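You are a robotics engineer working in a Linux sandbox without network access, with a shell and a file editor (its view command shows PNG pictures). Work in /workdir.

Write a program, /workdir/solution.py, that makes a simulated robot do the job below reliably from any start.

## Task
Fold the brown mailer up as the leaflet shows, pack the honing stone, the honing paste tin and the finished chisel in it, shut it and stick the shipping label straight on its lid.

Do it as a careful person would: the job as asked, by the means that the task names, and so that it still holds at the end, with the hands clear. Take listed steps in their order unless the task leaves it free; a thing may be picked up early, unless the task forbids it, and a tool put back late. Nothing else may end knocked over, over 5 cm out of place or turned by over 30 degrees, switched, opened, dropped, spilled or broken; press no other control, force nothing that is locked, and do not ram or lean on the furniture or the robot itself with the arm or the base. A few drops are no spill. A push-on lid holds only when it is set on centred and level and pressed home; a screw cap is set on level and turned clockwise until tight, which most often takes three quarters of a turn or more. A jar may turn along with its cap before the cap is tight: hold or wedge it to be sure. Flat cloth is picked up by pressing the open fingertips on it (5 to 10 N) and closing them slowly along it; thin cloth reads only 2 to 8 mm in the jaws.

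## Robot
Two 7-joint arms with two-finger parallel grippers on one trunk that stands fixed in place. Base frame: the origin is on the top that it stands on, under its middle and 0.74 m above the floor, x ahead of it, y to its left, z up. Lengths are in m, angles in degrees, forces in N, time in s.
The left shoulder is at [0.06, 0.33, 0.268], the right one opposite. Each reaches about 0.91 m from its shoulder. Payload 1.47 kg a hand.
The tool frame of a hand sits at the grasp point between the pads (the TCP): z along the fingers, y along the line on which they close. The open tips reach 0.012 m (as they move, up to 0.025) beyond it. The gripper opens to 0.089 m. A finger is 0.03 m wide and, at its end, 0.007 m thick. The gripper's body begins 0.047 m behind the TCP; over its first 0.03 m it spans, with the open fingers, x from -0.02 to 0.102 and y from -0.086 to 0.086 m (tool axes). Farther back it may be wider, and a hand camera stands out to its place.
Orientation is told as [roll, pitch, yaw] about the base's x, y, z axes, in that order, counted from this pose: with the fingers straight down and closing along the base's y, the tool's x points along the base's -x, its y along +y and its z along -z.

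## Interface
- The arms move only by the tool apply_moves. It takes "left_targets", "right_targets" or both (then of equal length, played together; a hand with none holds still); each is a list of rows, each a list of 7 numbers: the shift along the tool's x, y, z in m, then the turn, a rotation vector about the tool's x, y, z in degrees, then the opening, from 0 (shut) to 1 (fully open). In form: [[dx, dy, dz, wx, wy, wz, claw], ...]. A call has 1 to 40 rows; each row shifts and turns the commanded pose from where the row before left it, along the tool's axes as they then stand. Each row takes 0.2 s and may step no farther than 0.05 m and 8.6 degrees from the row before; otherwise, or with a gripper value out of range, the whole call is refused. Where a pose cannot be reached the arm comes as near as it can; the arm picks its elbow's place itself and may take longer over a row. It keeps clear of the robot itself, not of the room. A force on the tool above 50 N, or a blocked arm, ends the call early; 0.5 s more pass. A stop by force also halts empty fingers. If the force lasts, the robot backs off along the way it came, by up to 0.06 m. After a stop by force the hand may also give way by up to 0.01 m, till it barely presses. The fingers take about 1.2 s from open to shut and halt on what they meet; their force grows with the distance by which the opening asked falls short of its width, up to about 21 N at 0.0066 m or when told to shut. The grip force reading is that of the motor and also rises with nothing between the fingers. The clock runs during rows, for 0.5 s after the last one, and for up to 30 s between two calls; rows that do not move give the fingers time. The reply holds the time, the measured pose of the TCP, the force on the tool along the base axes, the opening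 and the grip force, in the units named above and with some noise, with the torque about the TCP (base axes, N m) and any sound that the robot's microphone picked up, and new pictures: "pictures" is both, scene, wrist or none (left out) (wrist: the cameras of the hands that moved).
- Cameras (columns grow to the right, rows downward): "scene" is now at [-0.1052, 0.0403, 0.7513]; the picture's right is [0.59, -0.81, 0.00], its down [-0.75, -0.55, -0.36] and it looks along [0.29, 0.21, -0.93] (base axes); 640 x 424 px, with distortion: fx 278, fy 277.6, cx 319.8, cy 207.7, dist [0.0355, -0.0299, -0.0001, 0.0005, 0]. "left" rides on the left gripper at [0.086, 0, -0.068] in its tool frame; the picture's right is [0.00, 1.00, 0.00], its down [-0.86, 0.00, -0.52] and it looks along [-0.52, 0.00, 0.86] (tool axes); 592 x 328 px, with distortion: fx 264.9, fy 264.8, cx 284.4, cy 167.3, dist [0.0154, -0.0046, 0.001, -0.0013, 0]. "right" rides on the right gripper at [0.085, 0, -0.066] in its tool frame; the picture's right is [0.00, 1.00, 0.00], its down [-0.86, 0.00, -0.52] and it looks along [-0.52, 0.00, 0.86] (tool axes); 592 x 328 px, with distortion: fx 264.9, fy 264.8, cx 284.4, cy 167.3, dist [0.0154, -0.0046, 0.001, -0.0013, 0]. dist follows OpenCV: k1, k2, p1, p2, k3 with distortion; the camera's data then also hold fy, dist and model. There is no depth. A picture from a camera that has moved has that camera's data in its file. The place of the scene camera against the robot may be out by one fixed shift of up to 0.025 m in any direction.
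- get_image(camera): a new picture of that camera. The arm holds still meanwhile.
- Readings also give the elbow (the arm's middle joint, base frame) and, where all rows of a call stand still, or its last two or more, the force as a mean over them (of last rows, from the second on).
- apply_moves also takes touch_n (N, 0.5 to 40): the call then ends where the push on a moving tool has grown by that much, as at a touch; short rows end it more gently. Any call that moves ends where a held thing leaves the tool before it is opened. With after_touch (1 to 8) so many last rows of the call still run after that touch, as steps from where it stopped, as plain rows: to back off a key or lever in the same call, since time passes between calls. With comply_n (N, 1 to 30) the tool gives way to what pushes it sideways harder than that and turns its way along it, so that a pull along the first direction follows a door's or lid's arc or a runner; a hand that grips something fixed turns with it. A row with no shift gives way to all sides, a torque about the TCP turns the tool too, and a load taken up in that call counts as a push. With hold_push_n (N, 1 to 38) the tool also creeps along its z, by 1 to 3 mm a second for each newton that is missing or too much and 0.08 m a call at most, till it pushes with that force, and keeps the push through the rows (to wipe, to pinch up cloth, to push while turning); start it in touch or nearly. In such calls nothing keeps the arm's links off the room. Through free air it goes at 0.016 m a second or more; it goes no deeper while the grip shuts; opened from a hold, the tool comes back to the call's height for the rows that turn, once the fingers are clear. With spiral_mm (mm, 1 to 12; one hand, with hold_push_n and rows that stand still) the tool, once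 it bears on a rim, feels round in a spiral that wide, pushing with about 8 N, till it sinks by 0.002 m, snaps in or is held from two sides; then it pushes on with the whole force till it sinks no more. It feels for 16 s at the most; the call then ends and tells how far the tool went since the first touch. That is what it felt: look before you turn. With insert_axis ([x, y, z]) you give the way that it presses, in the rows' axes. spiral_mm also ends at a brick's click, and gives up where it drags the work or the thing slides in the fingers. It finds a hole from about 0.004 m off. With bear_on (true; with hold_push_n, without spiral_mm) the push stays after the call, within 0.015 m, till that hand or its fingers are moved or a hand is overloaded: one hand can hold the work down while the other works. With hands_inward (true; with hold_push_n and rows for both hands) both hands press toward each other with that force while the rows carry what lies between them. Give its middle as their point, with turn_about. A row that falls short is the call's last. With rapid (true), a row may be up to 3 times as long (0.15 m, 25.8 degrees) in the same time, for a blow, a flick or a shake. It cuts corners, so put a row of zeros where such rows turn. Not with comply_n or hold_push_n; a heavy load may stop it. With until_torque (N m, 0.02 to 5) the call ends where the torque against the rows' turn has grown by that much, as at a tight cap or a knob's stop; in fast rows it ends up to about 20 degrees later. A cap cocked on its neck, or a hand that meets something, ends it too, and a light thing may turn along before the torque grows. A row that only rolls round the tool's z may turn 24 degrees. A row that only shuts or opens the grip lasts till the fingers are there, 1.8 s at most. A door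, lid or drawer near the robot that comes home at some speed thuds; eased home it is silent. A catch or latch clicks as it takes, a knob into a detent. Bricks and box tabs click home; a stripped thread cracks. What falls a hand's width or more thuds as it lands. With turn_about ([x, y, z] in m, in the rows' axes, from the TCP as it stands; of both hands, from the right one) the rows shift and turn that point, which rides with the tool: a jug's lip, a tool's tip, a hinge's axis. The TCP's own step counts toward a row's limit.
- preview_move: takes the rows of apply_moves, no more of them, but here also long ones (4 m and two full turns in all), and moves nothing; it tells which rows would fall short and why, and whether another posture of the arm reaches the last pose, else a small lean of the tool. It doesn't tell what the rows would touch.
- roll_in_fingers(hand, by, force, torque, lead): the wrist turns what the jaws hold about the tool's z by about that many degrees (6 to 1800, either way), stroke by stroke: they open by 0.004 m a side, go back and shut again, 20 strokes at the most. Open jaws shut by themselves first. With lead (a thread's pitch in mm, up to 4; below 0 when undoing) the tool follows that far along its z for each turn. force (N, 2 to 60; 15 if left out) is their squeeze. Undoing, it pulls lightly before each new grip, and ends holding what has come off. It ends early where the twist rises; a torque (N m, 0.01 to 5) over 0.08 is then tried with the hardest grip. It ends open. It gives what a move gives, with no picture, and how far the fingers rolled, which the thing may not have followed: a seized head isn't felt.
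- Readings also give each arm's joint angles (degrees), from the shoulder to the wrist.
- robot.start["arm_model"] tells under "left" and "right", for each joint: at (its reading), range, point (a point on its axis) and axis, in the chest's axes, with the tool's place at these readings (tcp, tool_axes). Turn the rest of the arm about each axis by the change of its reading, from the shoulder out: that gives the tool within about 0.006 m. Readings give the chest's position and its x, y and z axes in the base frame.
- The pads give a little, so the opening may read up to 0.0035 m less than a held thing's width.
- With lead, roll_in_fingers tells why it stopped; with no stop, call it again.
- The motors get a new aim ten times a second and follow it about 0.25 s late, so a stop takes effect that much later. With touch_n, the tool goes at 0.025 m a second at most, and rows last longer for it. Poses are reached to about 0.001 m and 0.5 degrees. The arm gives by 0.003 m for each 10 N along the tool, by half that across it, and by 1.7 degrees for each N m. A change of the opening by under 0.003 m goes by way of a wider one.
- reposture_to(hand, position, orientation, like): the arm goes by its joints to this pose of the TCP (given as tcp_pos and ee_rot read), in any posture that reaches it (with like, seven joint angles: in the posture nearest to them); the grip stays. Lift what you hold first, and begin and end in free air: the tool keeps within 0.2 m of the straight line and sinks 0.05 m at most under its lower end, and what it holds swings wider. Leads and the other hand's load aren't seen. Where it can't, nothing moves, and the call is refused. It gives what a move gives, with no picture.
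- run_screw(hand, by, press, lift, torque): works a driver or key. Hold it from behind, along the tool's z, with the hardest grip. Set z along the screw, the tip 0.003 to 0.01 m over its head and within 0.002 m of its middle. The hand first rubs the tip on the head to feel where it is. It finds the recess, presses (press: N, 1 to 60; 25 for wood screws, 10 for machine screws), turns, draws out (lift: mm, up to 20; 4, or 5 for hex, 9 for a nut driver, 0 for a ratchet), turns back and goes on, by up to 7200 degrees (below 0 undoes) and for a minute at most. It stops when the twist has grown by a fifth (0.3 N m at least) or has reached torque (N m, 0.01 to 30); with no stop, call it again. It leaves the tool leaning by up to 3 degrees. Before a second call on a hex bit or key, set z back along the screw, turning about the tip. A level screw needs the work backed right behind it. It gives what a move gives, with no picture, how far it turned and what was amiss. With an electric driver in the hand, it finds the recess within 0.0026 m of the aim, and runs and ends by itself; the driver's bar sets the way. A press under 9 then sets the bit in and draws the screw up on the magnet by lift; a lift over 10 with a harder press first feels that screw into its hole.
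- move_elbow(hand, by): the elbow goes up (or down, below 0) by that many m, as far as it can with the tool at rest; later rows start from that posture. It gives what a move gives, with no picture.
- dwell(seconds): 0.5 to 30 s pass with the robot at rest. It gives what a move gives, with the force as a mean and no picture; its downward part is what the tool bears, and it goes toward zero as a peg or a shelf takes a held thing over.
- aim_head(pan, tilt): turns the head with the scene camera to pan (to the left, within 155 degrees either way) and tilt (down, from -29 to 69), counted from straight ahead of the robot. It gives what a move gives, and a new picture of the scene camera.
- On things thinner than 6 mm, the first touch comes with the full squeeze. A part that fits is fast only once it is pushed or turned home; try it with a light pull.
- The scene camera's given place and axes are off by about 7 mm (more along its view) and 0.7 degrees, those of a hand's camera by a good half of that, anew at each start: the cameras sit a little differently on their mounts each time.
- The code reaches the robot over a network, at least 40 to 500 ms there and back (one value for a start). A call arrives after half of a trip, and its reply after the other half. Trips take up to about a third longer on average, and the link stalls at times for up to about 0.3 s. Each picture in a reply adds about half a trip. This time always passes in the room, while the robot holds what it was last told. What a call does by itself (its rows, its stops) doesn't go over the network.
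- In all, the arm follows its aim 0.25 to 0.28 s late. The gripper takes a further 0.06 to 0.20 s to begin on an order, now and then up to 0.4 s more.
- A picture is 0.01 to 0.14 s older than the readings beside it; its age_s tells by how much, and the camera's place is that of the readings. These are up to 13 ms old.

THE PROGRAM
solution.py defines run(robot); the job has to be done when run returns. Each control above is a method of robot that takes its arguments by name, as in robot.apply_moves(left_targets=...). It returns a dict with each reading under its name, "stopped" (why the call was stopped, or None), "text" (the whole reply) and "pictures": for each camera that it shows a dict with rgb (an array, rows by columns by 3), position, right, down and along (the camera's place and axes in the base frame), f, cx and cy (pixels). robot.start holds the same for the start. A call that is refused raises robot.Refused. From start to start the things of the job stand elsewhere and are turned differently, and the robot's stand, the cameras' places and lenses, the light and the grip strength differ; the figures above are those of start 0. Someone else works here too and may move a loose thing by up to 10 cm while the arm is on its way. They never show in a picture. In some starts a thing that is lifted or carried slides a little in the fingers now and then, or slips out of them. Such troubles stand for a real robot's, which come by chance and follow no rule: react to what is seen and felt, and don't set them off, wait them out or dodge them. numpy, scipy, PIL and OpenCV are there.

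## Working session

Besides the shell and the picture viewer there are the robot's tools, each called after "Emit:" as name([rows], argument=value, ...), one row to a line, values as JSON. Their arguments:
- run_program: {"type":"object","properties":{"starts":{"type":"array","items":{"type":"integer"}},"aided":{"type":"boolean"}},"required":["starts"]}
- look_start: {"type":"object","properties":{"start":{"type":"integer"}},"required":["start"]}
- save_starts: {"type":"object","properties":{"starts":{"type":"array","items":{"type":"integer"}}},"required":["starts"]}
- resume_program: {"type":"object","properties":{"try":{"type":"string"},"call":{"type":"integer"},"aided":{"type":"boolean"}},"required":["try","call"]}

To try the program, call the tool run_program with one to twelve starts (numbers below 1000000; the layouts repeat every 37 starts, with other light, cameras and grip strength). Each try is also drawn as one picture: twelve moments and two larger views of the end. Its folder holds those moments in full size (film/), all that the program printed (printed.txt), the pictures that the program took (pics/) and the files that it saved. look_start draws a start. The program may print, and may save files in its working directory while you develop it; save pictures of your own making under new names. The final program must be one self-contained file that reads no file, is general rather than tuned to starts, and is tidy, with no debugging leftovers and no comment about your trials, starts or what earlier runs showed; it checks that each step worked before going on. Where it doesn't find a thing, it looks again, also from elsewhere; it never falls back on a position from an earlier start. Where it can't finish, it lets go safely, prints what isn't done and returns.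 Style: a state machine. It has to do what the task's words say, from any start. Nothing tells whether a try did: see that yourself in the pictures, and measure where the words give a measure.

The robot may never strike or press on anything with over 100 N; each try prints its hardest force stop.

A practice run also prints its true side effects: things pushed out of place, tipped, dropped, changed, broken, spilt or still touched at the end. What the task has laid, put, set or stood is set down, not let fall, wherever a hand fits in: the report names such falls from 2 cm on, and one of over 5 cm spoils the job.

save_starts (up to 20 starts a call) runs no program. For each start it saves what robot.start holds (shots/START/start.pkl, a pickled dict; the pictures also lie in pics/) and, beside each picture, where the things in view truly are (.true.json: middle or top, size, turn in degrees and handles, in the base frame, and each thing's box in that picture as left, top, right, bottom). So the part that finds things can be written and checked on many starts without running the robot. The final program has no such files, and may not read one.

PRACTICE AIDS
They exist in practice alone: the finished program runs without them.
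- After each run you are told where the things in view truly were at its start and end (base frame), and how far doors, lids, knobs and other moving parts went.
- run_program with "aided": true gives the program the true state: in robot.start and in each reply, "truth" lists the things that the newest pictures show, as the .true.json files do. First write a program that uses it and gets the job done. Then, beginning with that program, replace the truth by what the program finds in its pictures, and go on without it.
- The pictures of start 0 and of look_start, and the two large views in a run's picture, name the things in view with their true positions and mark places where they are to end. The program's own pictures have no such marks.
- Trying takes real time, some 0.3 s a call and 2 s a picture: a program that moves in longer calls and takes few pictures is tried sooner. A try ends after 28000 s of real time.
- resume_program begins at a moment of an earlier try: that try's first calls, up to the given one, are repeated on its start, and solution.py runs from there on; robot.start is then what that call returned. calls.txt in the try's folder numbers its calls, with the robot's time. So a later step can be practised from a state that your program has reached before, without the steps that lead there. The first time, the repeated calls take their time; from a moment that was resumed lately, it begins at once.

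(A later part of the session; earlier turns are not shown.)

```bash
cd /workdir; ls; cat /tmp/driver.py | head -50; cp /tmp/final_079.py /workdir/solution.py; ls resume.json 2>/dev/null; wc -l src/*.py
```

```text
__pycache__
dev.py
kin.py
lib0.py
lib1.py
pdata.py
pics
runs
shots
solution.py
src
start0
state
tools
v
import sys
sys.path.insert(0,'/workdir')
from dev import *
def run(robot): Checked.drive(robot)
   141 src/a_core.py
   149 src/ab_arm.py
   292 src/ac_rig.py
   135 src/b_mailer.py
   365 src/bb_vision.py
    87 src/bc_things.py
   197 src/c_paths.py
   101 src/d_handling.py
   304 src/e_fold.py
   212 src/f_room.py
   301 src/g_pack.py
   128 src/h_label.py
   166 src/i_seeing.py
   129 src/k_job.py
  2707 total
```

```bash
cd /workdir; cat src/e_fold.py
```

```text
# ---------------------------------------------------------------- folding

EAR_SET = 74                        # an ear that rests at this fold lets its side come up
WING_SET = 78                       # and a wing at this fold goes into the tray
BACK_HELD = 86                      # lower, the back wall's ear blocks a side's top; upright, the wall itself does
ROLLED_WIDTH = 0.0112               # of a side between the fingers, with its tabs in their slots


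class Folding:
    """The steps of the leaflet up to the open tray."""

    def pry(self, hand, crease, outward):
        """Bends up the front wall as it lies flat: the flank of the shut fingers presses on its cut edge and takes it along."""
        rig = self.rig
        start = tip_at(crease + (WALL + 0.021) * outward + 0.011 * UP, tool_axes(outward), 0)
        self.reach(hand, "edge", [start, moved(start, 0.03 * UP - 0.035 * outward)], back=0.03)
        rig.shift(hand, -0.0135 * UP, touch_n=2, step=0.004)
        floor = rig.pose(hand)[0][2]
        for _ in range(6):
            before = rig.pose(hand)[0]
            hover = rig.aim[hand][0] + (floor + 0.0004 - before[2]) * UP
            felt = rig.move(hand, [(hover,), (hover - 0.009 * outward,)], touch_n=2.5, step=0.002)
            if felt and (before - rig.pose(hand)[0]) @ outward < 0.0012:
                break
        else:
            raise Failed("the edge of the card was not felt")
        for force in (8, 13):
            rig.push(hand, STILL * 3, -outward - 0.2 * UP, force)
        seated = rig.aim[hand][0] - arc(outward, 0, WALL)
        rig.push(hand, [(seated + arc(outward, a, WALL),) for a in np.linspace(4, 40, 10)], -arc(outward, 13, 1), 13)
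        rig.shift(hand, arc(outward, 0, WALL + 0.012) - arc(outward, 40, WALL) * vec(1, 1, 0), step=0.015)

    def raise_front_wall(self):
        rig, side = self.rig, self.front_side
        hand, holder = near_hand(side), near_hand(-side)
        self.stand_by(hand)
        self.hold_down(holder, "base", on_base(self.box, side, self.base_lean), 26, 6 * self.box.x)
        box = self.look()
        if box.folds["front"] < 10:
            self.pry(hand, box.on("base", FRONT, 0.028 * side), box.x)
            box = self.look({"front": 16})
            if box.folds["front"] < 8:
                raise Failed("the front wall did not come up")
        way = scoop_path(box, side)
        self.reach(hand, "front wall", way + carrying_path(on_front_wall(box, side, 65), box, self.places["lift"][0]), 0.3)
        rig.move(hand, way[1:2] + STILL, step=0.005)
        rig.move(hand, way[2:], step=0.01)
        rig.move(hand, [on_front_wall(box, side, 65, 0.2)], step=0.004)
        rig.set_grip(hand, 0)
        if rig.width(hand) < 0.0015:
            raise Failed("the front wall was not caught")
        self.box = box.folded({"front": 65})
        self.stand_by(holder)
        self.look({"front": 65})

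    def start_back_wall(self):
        """Breaks the back crease: the base is tipped up by its front wall while the lid is held flat."""
        rig, side = self.rig, self.front_side
        hand, holder = near_hand(side), near_hand(-side)
        if not self.holds(holder, "flat side"):
            self.stand_by(holder)
        if not self.holds(hand, "front wall"):
            self.grasp(hand, "front wall", [on_front_wall(self.box, side, self.box.folds["front"], 0.4)])
            rig.move(hand, [on_front_wall(self.box, side, 65)])
            self.look({"front": 65})
        self.bring("lift", side)
        box = self.box
        rig.move(hand, [on_front_wall(box, side, angle) for angle in (72, 80, 88, 95, 102, 94, 86, 78, 70, 65)])
        self.reach(holder, "lid", [backed(on_flat_lid(box, -side), 0.015)], back=0.2)
        rig.move(holder, [on_flat_lid(box, -side)], step=0.005)
        rig.move(hand, [base_lifted(box, side, tilt) for tilt in (*np.linspace(0, 90, 16), *np.linspace(90, 42, 7))])
        self.let_go(holder)
        rig.move(hand, [base_lifted(box, side, tilt) for tilt in np.linspace(42, 0, 7)])
        self.stand_by(holder)
        self.look(STARTED | {"front": 65})

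    def hold_blank(self, stage):
        """Holds the blank down by one side. Gives that side and the free hand."""
        side = self.places[stage][1]
        hand, holder = near_hand(-side), near_hand(side)
        if self.astray(stage):
            self.bring(stage, -side)
        if not self.holds(holder, "flat side"):
            if not self.holds(hand, "front wall"):
                self.stand_by(hand)
            self.hold_down(holder, "flat side", on_flat_side(self.look(), side), 18)
        sprung = {"front": STARTED["front"]} if self.holds(hand, "front wall") and stage == "front" else {}
        self.stand_by(hand)
        self.look(sprung)
        return side, hand

    def right_mailer(self):
        """Brings the tipped mailer back down on its base, and goes on holding it."""
        stage = self.stages_left()[0]
        side = self.places[stage][1] * (1 if self.try_number % 2 else -1)
        hand, way = near_hand(side), righting_path(self.box, side)
        self.stand_by(other(hand))
        self.reach(hand, "air", way)
        self.rig.move(hand, way, step=0.012)
        self.box = self.box.rocked(0)
        self.engage(hand, "flat side", back=0.05)
        self.rig.press(hand, 18)
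        self.look()

    def crease_front_wall(self):
        """Lays the wall right over and presses its crease, so that it stays upright."""
        side, hand = self.hold_blank("front")
        rig, way = self.rig, front_path(self.box, side)
        self.reach(hand, "wall", way)
        self.unsettle(*both_sides({"front ear": 0}))
        rig.move(hand, way[:-1], step=0.015)
        for force in (20, 27, 31, 35, 38):
            short = way[-1][0] - rig.pose(hand)[0]
            if short[2] > -0.002:
                break
            rig.push(hand, STILL * 4, short * vec(1, 1, 0) + 2 * short[2] * UP, force)
        rig.move(hand, way[-2:4:-1])
        self.stand_by(hand)
        self.look(both_sides({"front": 90, "front ear": -34}))

    def raise_back_wall(self):
        side, hand = self.hold_blank("back")
        rig, box = self.rig, self.box
        way = back_path(box, side)
        self.reach(hand, "wall", way, back=0.03)
        rig.move(hand, way[:21], step=0.02)
        rig.move(hand, way[21:], step=0.01)
        rig.move(hand, way[20:3:-1], step=0.03)
        self.let_go(other(hand))
        rig.shift(hand, -0.02 * box.x)
        self.box = box.folded({"back": 66, "lid": 13})
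        self.stand_by(other(hand), hand)
        self.look({"back": 66, "lid": 13})

    def fold_ears(self, side):
        rig, hand = self.rig, near_hand(side)
        self.bring(("ears", side), -side)
        for end, name in ((-1, ("back ear", side)), (1, ("front ear", side))):
            if self.box.folds[name] < EAR_SET:
                way = ear_path(self.box, end, side)
                self.reach(hand, "ear", [backed(way[0], 0.05), *way], back=0.065)
                self.unsettle(name)
                rig.move(hand, way + STILL, step=0.02)
                rig.move(hand, way[:-10:-1])
                self.let_go(hand)
                if self.look({name: 88, "back": 52}).folds[name] >= EAR_SET:
                    self.settle({name: self.box.folds[name]})

    def take_back_ear(self, side):
        """Draws the back wall upright by that ear."""
        rig, hand, box, ear = self.rig, near_hand(side), self.box, ("back ear", side)
        way = [on_back_ear(box, side, back) for back in np.linspace(box.folds["back"], BACK_HELD, 7)]
        self.unsettle(ear)
        self.grasp(hand, "back ear", [on_back_ear(box, side, box.folds["back"], 0.33, box.folds[ear]), *way], 0.33)
        rig.move(hand, way)
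        for _ in range(3):
            box = self.look({"back": BACK_HELD, ear: 89})
            if abs(box.folds["back"] - BACK_HELD) < 2.5:
                return
            rig.move(hand, [turned(rig.aim[hand], box.on("base", BACK, 0), turn(box.y, BACK_HELD - box.folds["back"]))], step=0.01)
        if box.folds["back"] < 80:
            raise Failed("the back wall did not come upright")

    def bend_lid_back(self, side):
        """Takes the lid's wings out of the way of the sides."""
        hand, way = near_hand(side), lid_back_path(self.box, side)
        self.reach(hand, "lid", way, back=0.04)
        self.rig.move(hand, way + way[-2::-1], step=0.03)
        self.let_go(hand)
        self.look({"lid": -14, "back": self.box.folds["back"]})

    def fold_side(self, side):
        """The other hand holds the back wall upright for the first side, and the first side for the second."""
        rig, hand, holder = self.rig, near_hand(side), near_hand(-side)
        self.bring("sides")
        if not self.holds(holder, "side wall"):
            self.stand_by(hand, holder)
            self.look()
            if self.is_rolled(-side):
                self.grasp(holder, "side wall", [on_side_wall(self.box, -side, 0.35)], 0.8)
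            else:
                self.take_back_ear(-side)
        if self.box.folds["lid"] > -7:
            self.bend_lid_back(side)
        box = self.box
        way = side_path(box, side)
        self.unsettle(*side_panels(side))
        self.latched.discard(side)
        if box.folds["outer", side] < 15:
            below = under_side(box, side)
            self.reach(hand, "side", [moved(below, 0.03 * side * box.y + 0.004 * UP), *way])
            lift = [turned(rig.aim[holder], box.on("base", 0, -side * SIDE), turn(side * box.x, tilt)) for tilt in np.linspace(0, 10, 6)]
            rig.move(holder, lift)
            rig.move(hand, [below], step=0.015)
            rig.together({holder: lift[::-1], hand: [(below[0] + (way[0][0] - below[0]) * part,) for part in np.linspace(0, 1, 6) ** 2]})
        else:
            self.reach(hand, "side", way)
        rig.move(hand, way[:11], step=0.02)
        self.engage(hand, "side", 0.72, 0.08)
        box = self.look({("outer", side): 89} | {(kind, side): max(8, box.folds[kind, side]) for kind in ("top", "inner")})
        way = side_path(box, side)
        if rig.move(hand, way[11:], step=0.015, touch_n=18):
            raise Failed("a side would not roll in")
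        shut = on_side_wall(box, side)
        rig.move(hand, [(way[-1][0] + (shut[0] - way[-1][0]) * part, None, way[-1][2] * (1 - part))
                        for part in (0.2, 0.4, 0.6, 0.8, 1)] + STILL * 3)
        self.engage(hand, "side wall", 0.8, 0.075)
        for force in (8, 14, 20):
            if rig.width(hand) > ROLLED_WIDTH:
                rig.push(hand, STILL * 6, side * box.y, force)
        if rig.width(hand) > ROLLED_WIDTH:
            raise Failed("the tabs of a side did not reach their slots")
        clicks = rig.clicks
        self.stroke_home(hand)
        self.settle({("front ear", side): 90, ("back ear", side): 90, "front": 89, "back": 84})
        self.box = self.box.folded({("outer", side): 90})
        if not self.is_rolled(-side):
            self.let_go(holder)
            rig.lift_elbow(hand)
        self.see_side(side, clicks)
        if self.holds(holder, "side wall") and -side not in self.latched:
            clicks = rig.clicks
            self.stroke_home(holder)
            self.see_side(-side, clicks)

    def stroke_home(self, hand):
        """Strokes the inner wall down with a light grip, till its tabs click. Without that it may spring out again,
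        and the fingers must open wide to get free of it."""
        rig, clicks, place = self.rig, self.rig.clicks, self.rig.aim[hand][0]
        for grip in (0.09, 0.07, 0.05):
            rig.set_grip(hand, 0.14)
            rig.move(hand, [(place + 0.013 * UP,)], step=0.005)
            rig.set_grip(hand, grip)
            rig.move(hand, [(place + 0.001 * UP,)] + STILL * 5, step=0.003)
            if rig.clicks > clicks:
                self.engage(hand, "side wall", 0.3, 0.075)
                break
        rig.set_grip(hand, 0.14)
        rig.move(hand, [(place,)])
        rig.set_grip(hand, 0)

    def see_side(self, side, clicks):
        """Checks a rolled side. It is fast if its tabs have clicked since that many clicks had been heard."""
        if self.rig.clicks > clicks:
            self.latched.add(side)
            self.settle(dict(zip(side_panels(side), (90, 82, 97))))
        self.look({} if side in self.latched else {("top", side): 76, ("inner", side): 104})
        if not self.is_rolled(side):
            raise Failed("a side has sprung open")

    def is_rolled(self, side):
        return self.box.folds["outer", side] > 80 and self.box.folds["top", side] + self.box.folds["inner", side] > 160

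    def hold_tray(self, side, stage):
        """Presses on the top of that side, which also takes its tabs home."""
        hand = near_hand(side)
        self.bring(stage)
        if not self.holds(hand, "side top"):
            if not self.holds(other(hand), "side wall") and not self.holds(other(hand), "side top"):
                self.stand_by(other(hand))
            self.let_go(hand)
            box, clicks = self.look(), self.rig.clicks
            self.hold_down(hand, "side top", on_side_top(box, side), 22)
            self.stand_by(other(hand))
            self.see_side(side, clicks)
            return self.box
        return self.look()

    def seat_side(self, side):
        self.hold_tray(side, ("wing", -side))

    def fold_wing(self, side):
        rig, hand, box = self.rig, near_hand(side), self.hold_tray(-side, ("wing", side))
        name, upright = ("wing", side), 90 - box.folds["back"]
        self.unsettle(name)
        if box.folds[name] < 45:
            way = [on_wing(box, side, upright, angle) for angle in (*np.linspace(box.folds[name], 125, 17), *np.linspace(125, 68, 8))]
            self.grasp(hand, "wing", [on_wing(box, side, (box.folds["lid"] + upright) / 2, box.folds[name], 0.55), *way])
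            rig.move(hand, way)
            self.let_go(hand)
            box = self.look({name: 62, "lid": -1})
        way = pinch_path(box, side)
        self.reach(hand, "wing", way, 0.6, 0.025)
        rig.move(hand, way + STILL * 4, step=0.01)
        rig.move(hand, way[:2:-1] + [way[0][:1]])
        self.box = box.folded({name: 87})
        self.stand_by(hand)
        if self.look({name: 85, "lid": -5}).folds[name] >= WING_SET:
            self.settle({name: 87})

    def fold_tuck(self):
        side = self.places["tuck"][1]
        rig, hand, box = self.rig, near_hand(side), self.hold_tray(-side, "tuck")
        lid, tuck = box.folds["lid"], box.folds["tuck"]
        self.unsettle("tuck")
        way = [on_tuck(box, side, *at) for at in (*keyframes([(lid, tuck + 10), (-48, 55), (-52, 104)], 15),
                                                  *keyframes([(-52, 104), (-20, 55)], 6))]
        self.grasp(hand, "tuck", [on_tuck(box, side, lid, tuck + (90 - box.folds["back"] - lid) / 2, 0.6), *way])
        rig.move(hand, way)
        self.box = box.folded({"lid": -17, "tuck": 52})
        self.stand_by(hand, other(hand))
        self.look({"lid": -17, "tuck": 52})
```

```bash
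cd /workdir; grep -n "STEP\|FAIL\|Failed" runs/080_start1112/log.txt | cut -c1-200 | head -50; cat tools/lg.sh; ls runs/080_start1112
```

```text
1:STEP ('survey',) after call 0
29:STEP ('shift_aside', 'honing stone') after call 21
49:STEP ('shift_aside', 'finished chisel') after call 35
74:STEP ('raise_front_wall',) after call 54
117:STEP ('start_back_wall',) after call 93
135:STEP ('crease_front_wall',) after call 108
173:STEP ('raise_back_wall',) after call 141
197:STEP ('fold_ears', 1) after call 162
226:STEP ('fold_ears', -1) after call 186
261:STEP ('fold_side', 1) after call 216
320:STEP ('fold_side', -1) after call 269
369:STEP ('seat_side', 1) after call 313
397:STEP ('fold_side', 1) after call 335
427:STEP ('fold_side', 1) after call 359
478:STEP ('fold_side', 1) after call 401
507:STEP ('fold_side', 1) after call 424
541:STEP ('fold_side', 1) after call 452
#!/bin/bash
# lg.sh RUN [from to]: the log without call lines
grep -n -E "^(STEP|trouble|WHERE|LOOK|PLAN|TABLE|gave|not done|SLIP|LABEL)" /workdir/runs/$1/log.txt | sed -E "s/'//g; s/ after call /@/; s/array//g" | awk -F: -v a=${2:-0} -v b=${3:-99999} '$1>=a && $1<=b' | cut -c1-${W:-190}
calls.txt
cams.pkl
film
film.png
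layout.pkl
log.txt
pics
printed.txt
rec.pkl
shots.pkl
solution.py
states
```

```bash
cd /workdir; cat src/c_paths.py; cat src/b_mailer.py
```

```text
# ---------------------------------------------------------------- where the hands go on the mailer

def both_sides(folds):
    """Folds by panel; a name that both sides have stands for both."""
    return {name: angle for name in PANELS for kind, angle in folds.items() if kind in (name, name[0])}


def side_panels(side):
    return [(kind, side) for kind in ("outer", "top", "inner")]


STARTED = {"front": 47, "back": 24, "lid": 8}               # how the card comes to rest after each stage
WALLS_UP = both_sides({"front": 89, "back": 66, "lid": 4, "front ear": -30})
EARS_IN = WALLS_UP | both_sides({"back": 52, "front ear": 88, "back ear": 89})
TRAY = EARS_IN | both_sides({"back": 84, "lid": -14, "outer": 90, "top": 84, "inner": 95})
OPEN = TRAY | both_sides({"lid": -17, "wing": 87, "tuck": 52})
SHUT = OPEN | {"back": 87, "lid": 94, "tuck": 90}
SIDE_X = 0.014                      # where along a side wall the fingers work


def on_base(box, side, lean):
    """The hand that holds the base down while the one on that side raises the front wall."""
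    return tip_at(box.at(-0.018, (0.008 - 0.001 * lean) * side), tool_axes(side * box.y, -side * box.y, lean), 0)


def scoop_path(box, side):
    """The outer finger slips under the front wall's edge and lifts it."""
    crease, axes = box.on("base", FRONT, 0.06 * side), tool_axes(-side * box.y, box.x, 25)
    tips = [crease + (WALL + ahead) * box.x + 0.002 * UP for ahead in (0.008, -0.003)]
    tips += [crease + arc(box.x, angle, WALL, CARD / 2) + depth * axes[:, 2] for angle, depth in
             ((14, 0.007), (22, 0.008), (30, 0.01), (40, 0.014), (50, 0.021), (58, 0.028), (63, 0.033))]
    return [tip_at(tip, axes, 0.33, box.x) for tip in tips]


def on_front_wall(box, side, angle, grip=0.0):
    """A hand that has the front wall, at that angle, between its fingers."""
    return tip_at(box.on("base", FRONT, 0.06 * side) + arc(box.x, angle, 0.03),
                  tool_axes(-side * box.y, box.x, 90 - angle), grip)


def base_lifted(box, side, tilt):
    """That hand, as it tips the base up about the back crease."""
    place, axes, grip = turned(on_front_wall(box, side, 65 - tilt * 2 / 3), box.on("base", BACK, 0), turn(-box.y, tilt))
    return place + 0.003 * sin(tilt) * UP, axes, grip


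def on_flat_lid(box, side):
    return tip_at(box.at(-0.15, 0.07 * side, 0.005), tool_axes(side * box.y, side * box.y, 12), 0)


def on_flat_side(box, side):
    return tip_at(box.at(0.003, 0.185 * side), tool_axes(box.x, side * box.y, 39), 0)


def righting_path(box, side):
    """The same hand brings a mailer that has tipped over back down by that side."""
    axes, clear = on_flat_side(box, side)[1], 1 + 22 / box.folds["back"]
    return [box.rocked(part).against(("inner", side), 0.01, 0.195 * side, axes, face=1) for part in np.linspace(clear, 6 / box.folds["back"], 8)]


def front_path(box, side):
    """A finger lays the front wall over the base; the last waypoint is that of a firm crease."""
    rows = np.vstack([keyframes([(min(box.folds["front"] - 10, 70), 0.036), (85, 0.046), (120, 0.05), (140, 0.054)], 16), (160, 0.055)])
    return [box.folded({"front": angle}).against("front", FRONT + reach, 0.088 * side, tool_axes(box.x)) for angle, reach in rows]


def back_path(box, side):
    """A finger lifts the lid by that wing, and slides down it to lay the back wall over the base."""
    axes, rest, way = tool_axes(side * box.y), box.folds["back"], []
    for back, lid, reach, y in keyframes([(rest - 8, box.folds["lid"] - 3, 0.115, 0.131), ((rest + 85) / 2, 13, 0.146, 0.131),
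                                          (85, 17, 0.15, 0.131), (107, 20, 0.14, 0.126), (120, 12, 0.1, 0.104),
                                          (131, 4, 0.066, 0.088), (142, 0, 0.054, 0.085)], 25):
        name = ("wing", side) if y > WING + 0.007 else "lid" if reach > WALL else "back"
        way.append(box.folded({"back": back, "lid": lid}).against(name, BACK - reach, y * side, axes))
    return way


def holding(box, side, angle, grip=0.0):
    """The hand on that side when it holds the front wall, at that angle, out of the other hand's way."""
    return tip_at(box.on("base", FRONT, 0.03 * side) + arc(box.x, angle, 0.024),
                  turn(box.y, 90 - angle) @ tool_axes(side * box.y, side * box.y, 22), grip)


def carrying_path(grip, box, goal):
    """A hand with that grip on the mailer slides it to goal."""
    return [moved(turned(grip, box.centre, turn(UP, (goal.facing - box.facing) * part)), (goal.centre - box.centre) * part)
            for part in np.linspace(0, 1, 6)]


def ear_path(box, end, side):
    """A finger turns an ear right round; at the back the hand leans out of the way of the lid and its wing."""
    name, way = ("front ear" if end > 0 else "back ear", side), []
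    table = [(0, 90, 14), (168, 90, 14)] if end > 0 else [(0, 89, 49), (45, 81, 50), (88, 73, 37), (132, 66, 21), (176, 56, 18)]
    for angle, bearing, lean in keyframes(table, 21):
        axes = tool_axes(box.x, cos(bearing) * box.x + sin(bearing) * side * box.y, lean)
        way.append(box.folded({name: angle}).against(name, end * 0.087, side * (EAR + 0.04), axes))
    behind = 0.014 + 0.057 * sin(max(0, -box.folds[name]))
    return [(way[0][0] + end * behind * box.x, *way[0][1:])] + way


def on_back_ear(box, side, back, grip=0.0, fold=90):
    """A hand that has that ear between its fingers, with the back wall at that angle."""
    bent = box.folded({"back": back, ("back ear", side): fold})
    rotation = bent.frame(("back ear", side))[0]
    axes = framed(side * rotation[:, 1], rotation[:, 0]) @ turn(EY, -31)
    return tip_at(bent.on(("back ear", side), BACK - 0.02, side * (EAR + 0.033)), axes, grip)


def under_side(box, side):
    return tip_at(box.at(SIDE_X, side * (SIDE_REACH - 0.019), 0.02), tool_axes(box.x, side * box.y, 45), 0)


def side_path(box, side):
    """The inner finger lifts the side, lays it over the ears and rolls its end down, while the outer one backs the wall."""
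    way, inward, names = [], -side * box.y, side_panels(side)
    least = np.minimum(vec(*(box.folds[name] for name in names)) - (20, 4, 4), (88, 70, 20))
    for *folds, reach, lean, grip in keyframes([
            (14, 6, 6, 0.04, 45, 0), (50, 8, 8, 0.04, 42, 0), (88, 10, 10, 0.04, 32, 0.3),
            (91, 45, 15, 0.041, 30, 0.72), (91, 70, 20, 0.041, 26, 0.72)], 21):
        bent, grip = box.folded(dict(zip(names, np.maximum(folds, least)))), max(grip, np.interp(least[1], (10, 45), (0, 0.72)))
        way.append(bent.against(("inner", side), SIDE_X, side * (INNER + reach), tool_axes(box.x, -inward, lean), grip, inward))
    for down, reach, lean in keyframes([(8, 0.043, 24), (28, 0.048, 17), (48, 0.053, 8), (66, 0.057, 0)], 16):
        bent = box.folded({("outer", side): 90, ("top", side): 90, ("inner", side): down})
        tip = bent.on(("inner", side), SIDE_X, side * (INNER + reach), -CARD / 2)
        grip = (SIDE + CARD / 2 - side * box.local(tip)[1]) / cos(lean) / SPAN
        way.append(tip_at(tip, tool_axes(box.x, -inward, lean), grip, inward))
    return way


def on_side_wall(box, side, grip=0.1):
    """A hand that has a rolled side between its fingers."""
    return tip_at(box.at(SIDE_X, side * EAR, 0.011), tool_axes(box.x), grip)


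def on_side_top(box, side):
    return tip_at(box.at(SIDE_X, side * EAR, 0.066), tool_axes(box.x, side * box.y, 10), 0)


def lid_back_path(box, side):
    """A finger bends the lid back. It pushes above the ear that is held, so that the mailer is not slewed."""
    axes = tool_axes(side * box.y, side * box.y, 20)
    return [box.folded({"lid": angle}).against("tuck", -0.278, -0.07 * side, axes, face=1)
            for angle in np.linspace(box.folds["lid"] + 10, -42, 9)]


def on_wing(box, side, lid, angle, grip=0.0):
    bent = box.folded({"lid": lid, ("wing", side): angle})
    rotation = bent.frame(("wing", side))[0]
    return tip_at(bent.on(("wing", side), -0.198, side * 0.132), framed(side * rotation[:, 1], rotation[:, 0]) @ turn(EY, -12), grip)


def pinch_path(box, side):
    """From the side, one finger lays the wing against the lid while the other comes to back the lid."""
    way, lid = [], box.frame("lid")[0]
    normal, axes = lid[:, 2], framed(side * box.y, lid[:, 0]) @ turn(EY, -55)
    for angle, spare in keyframes([(box.folds["wing", side] - 14, 0.014), (90, 0.012), (125, 0.004), (160, 0)], 13):
        place = box.folded({("wing", side): angle}).against(("wing", side), -0.198, side * (WING + 0.039), axes, 0.4, normal)[0]
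        pad = place + tip_offset(axes, 0.4, normal)
        way.append(tip_at(pad, axes, ((pad - box.on("lid", LID, 0, -CARD / 2)) @ normal + spare) / SPAN, normal))
    return [moved(way[0], 0.025 * side * box.y), *way]


def on_tuck(box, side, lid, angle, grip=0.0):
    bent = box.folded({"lid": lid, "tuck": angle})
    return tip_at(bent.on("tuck", TUCK - 0.027, side * 0.03), framed(side * box.y, bent.frame("tuck")[0][:, 0]), grip)


def tuck_path(box, side, table, count):
    """A fingertip leads the tuck. Rows of the table: the lid's slope, the tuck's fold, the hand's lean."""
    return [box.folded({"lid": 180 - box.folds["back"] - slope, "tuck": tuck}).against(
                "tuck", TUCK - 0.035, 0.01 * side, tool_axes(side * box.y, box.x, lean), 0.47, box.x)
            for slope, tuck, lean in keyframes(table, count)]


def lowering_path(box, side):
    rest, tuck = 180 - box.folds["back"] - box.folds["lid"], box.folds["tuck"]
    return tuck_path(box, side, [(rest + 6, tuck - 8, 0), (min(86, rest - 8), tuck + 10, 5), (min(58, rest - 12), 76, 14)], 11)


def entering_path(box, side, spare):
    """On from there till the tuck's edge is behind the front wall, with the finger by spare farther in than it need be."""
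    slope = 180 - box.folds["back"] - box.folds["lid"]
    way = tuck_path(box.folded({"back": 90}), side, [(slope + 1, 80, 14), (min(43, slope + 1), 99, 21), (31, 109, 30), (20, 103, 28)], 16)
    return [moved(pose, -spare * part * box.x) for pose, part in zip(way, np.interp(range(16), (0, 8, 12, 15), (0, 1, 1, 0.4)))]


def on_lid(box, side, slope, lean, grip):
    """The same hand, as its other finger bears on the lid."""
    return box.folded({"back": 90, "lid": 90 - slope}).against(
        "lid", TUCK + 0.03, 0.01 * side, tool_axes(side * box.y, box.x, lean), grip, -box.x)


def backstop(box, side, behind):
    """Open fingers behind the back wall, which keep the tray from sliding."""
    return tip_at(box.at(BACK - 0.015 - behind, 0.022 * side, 0.042), tool_axes(-box.x, -box.x + side * box.y, 17), 0.7)


# ---------------------------------------------------------------- the mailer

CARD = 0.003
FRONT, BACK, LID, TUCK = 0.0615, -0.0617, -0.125, -0.243        # creases of the flat blank, along its x
EAR, SIDE, TOP, INNER, WING = 0.1049, 0.1083, 0.1713, 0.1781, 0.097     # and along its y
WALL = 0.063
SIDE_REACH = 0.239
SIDES = (1, -1)


def blank_panels():
    """name: (parent, a point of the crease, the way from it to the free edge, outline), as the blank lies flat.
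    Its x runs from the middle of the base to the front wall, its y to the left."""
    def mirrored(half):
        return half + [(x, -y) for x, y in half[::-1]]

    def both_ends(half):
        return half + [(-x, y) for x, y in half[::-1]]

    panels = {"base": (None, None, None, mirrored([(61.5, 108.3), (-61.7, 108.3)])),
              "front": ("base", FRONT * EX, EX, mirrored([(61.5, 104.9), (124.5, 104.9)])),
              "back": ("base", BACK * EX, -EX, mirrored([(-61.7, 104.9), (-125, 104.9)])),
              "lid": ("back", LID * EX, -EX, mirrored([(-125, 97), (-243, 97)])),
              "tuck": ("lid", TUCK * EX, -EX, mirrored([(-243, 92), (-287, 92), (-300.4, 79)]))}
    ear = [(65, 104.9), (65, 162), (103.5, 162), (121, 143.5), (121, 104.9)]
    for side in SIDES:
        for name, parent, crease, outline in (
                ("front ear", "front", EAR, ear), ("back ear", "back", EAR, [(-x, y) for x, y in ear]),
                ("outer", "base", SIDE, both_ends([(63, 108.3), (63, 171.3)])),
                ("top", ("outer", side), TOP, both_ends([(60, 171.3), (60, 178.1)])),
                ("inner", ("top", side), INNER, both_ends([(58.6, 178.1), (55.6, 239)])),
                ("wing", "lid", WING, [(-125, 97), (-139.5, 125.5), (-177, 150.5), (-218, 150.5), (-239, 97)])):
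            panels[name, side] = (parent, side * crease * EY, side * EY, [(x, side * y) for x, y in outline])
    return {name: (*panel[:3], np.array(panel[3]) / 1000) for name, panel in panels.items()}


PANELS = blank_panels()


class Mailer:
    """Where the mailer stands and how far each crease is folded, in degrees. The weight of its lid can tip it over
    backward: when tipped is 1, it lies on its back wall."""

    def __init__(self, centre, facing, folds=None, tipped=0):
        self.centre, self.facing, self.tipped = vec(centre[0], centre[1], 0), facing, tipped
        self.x, self.y = vec(cos(facing), sin(facing), 0), vec(-sin(facing), cos(facing), 0)
        self.folds = {name: 0.0 for name in PANELS if name != "base"} | (folds or {})
        rotation = np.stack([self.x, self.y, UP], 1) @ turn(-EY, tipped * self.folds["back"])
        self.frames = {"base": (rotation, self.at(BACK, 0, CARD / 2) - BACK * rotation[:, 0])}

    def folded(self, folds):
        return Mailer(self.centre, self.facing, self.folds | folds, self.tipped)

    def moved(self, centre, facing):
        return Mailer(centre, facing, self.folds, self.tipped)

    def rocked(self, tipped):
        return Mailer(self.centre, self.facing, self.folds, tipped)

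    def at(self, x, y, z=0.0):
        return self.centre + x * self.x + y * self.y + z * UP

    def local(self, points):
        return (points - self.centre) @ np.stack([self.x, self.y, UP], 1)

    def frame(self, name):
        """Rotation and shift that take a panel from the flat blank, whose mid-plane is z = 0, to its place."""
        if name not in self.frames:
            parent, crease, outward, _ = PANELS[name]
            rotation, shift = self.frame(parent)
            fold = turn(vec(outward[1], -outward[0], 0), self.folds[name])
            self.frames[name] = rotation @ fold, shift + rotation @ (crease - fold @ crease)
        return self.frames[name]

    def on(self, name, x, y, inward=0.0):
        rotation, shift = self.frame(name)
        return rotation @ vec(x, y, inward) + shift

    def against(self, name, x, y, axes, grip=0.0, finger=None, face=-1):
        """The waypoint at which a hand, or its finger that lies toward finger, just touches a panel's outer (-1)
        or inner (1) face, with the tip beside that place of the panel."""
        rotation, shift = self.frame(name)
        position, points = tip_at(self.on(name, x, y), axes, grip, finger)[0], hand_points(grip)
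        if finger is not None:
            points = points[points[:, 1] * (axes[:, 1] @ finger) > 0]
        away = face * rotation[:, 2]
        away = unit(away - max(0, away @ axes[:, 2]) * axes[:, 2])
        local, local_away = (position + points @ axes.T - shift) @ rotation, away @ rotation
        needed = (face * CARD / 2 - local[:, 2]) / local_away[2]
        meets = within(PANELS[name][3], (local + np.outer(needed, local_away))[:, :2])
        return position + needed[meets].max(initial=0) * away, axes, grip

    def points(self, spacing=0.02):
        """Points all over the card."""
        found = []
        for name, (*_, outline) in PANELS.items():
            rotation, shift = self.frame(name)
            found.append(spread(outline, spacing) @ rotation[:, :2].T + shift)
        return np.vstack(found)


def within(outline, points):
    """Which of the points lie in a convex outline."""
    edges = np.roll(outline, -1, 0) - outline
    away = points[:, None] - outline
    turns = edges[:, 0] * away[..., 1] - edges[:, 1] * away[..., 0]
    return (turns >= 0).all(1) | (turns <= 0).all(1)


def spread(outline, spacing):
    """Points along a convex outline and within it."""
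    rim = np.vstack([np.linspace(a, b, int(np.linalg.norm(b - a) / spacing) + 2)[:-1]
                     for a, b in zip(outline, np.roll(outline, -1, 0))])
    middle = outline.mean(0)
    rings = int(np.ptp(outline, axis=0).min() / 2 / spacing) + 1
    return np.vstack([middle + (rim - middle) * part / rings for part in range(1, rings + 1)] + [middle])


def placed(points, poses):
    """Points of a thing at the origin, for each pose (x, y, facing) of it."""
    turns = Rotation.from_euler("z", poses[:, 2:], degrees=True).as_matrix()
    return points @ turns.transpose(0, 2, 1) + (poses * vec(1, 1, 0))[:, None]


def seen_from(points, poses):
    """Points as a thing at each of these poses sees them."""
    return (points - (poses * vec(1, 1, 0))[:, None]) @ Rotation.from_euler("z", poses[:, 2:], degrees=True).as_matrix()


def arc(outward, degrees, radius, behind=0.0):
    """From a level crease to a point of its flap, which lay toward outward and is folded up by degrees;
    behind is the distance from the flap's mid-plane toward its outer face."""
    return (radius * cos(degrees) + behind * sin(degrees)) * outward + (radius * sin(degrees) - behind * cos(degrees)) * UP
```

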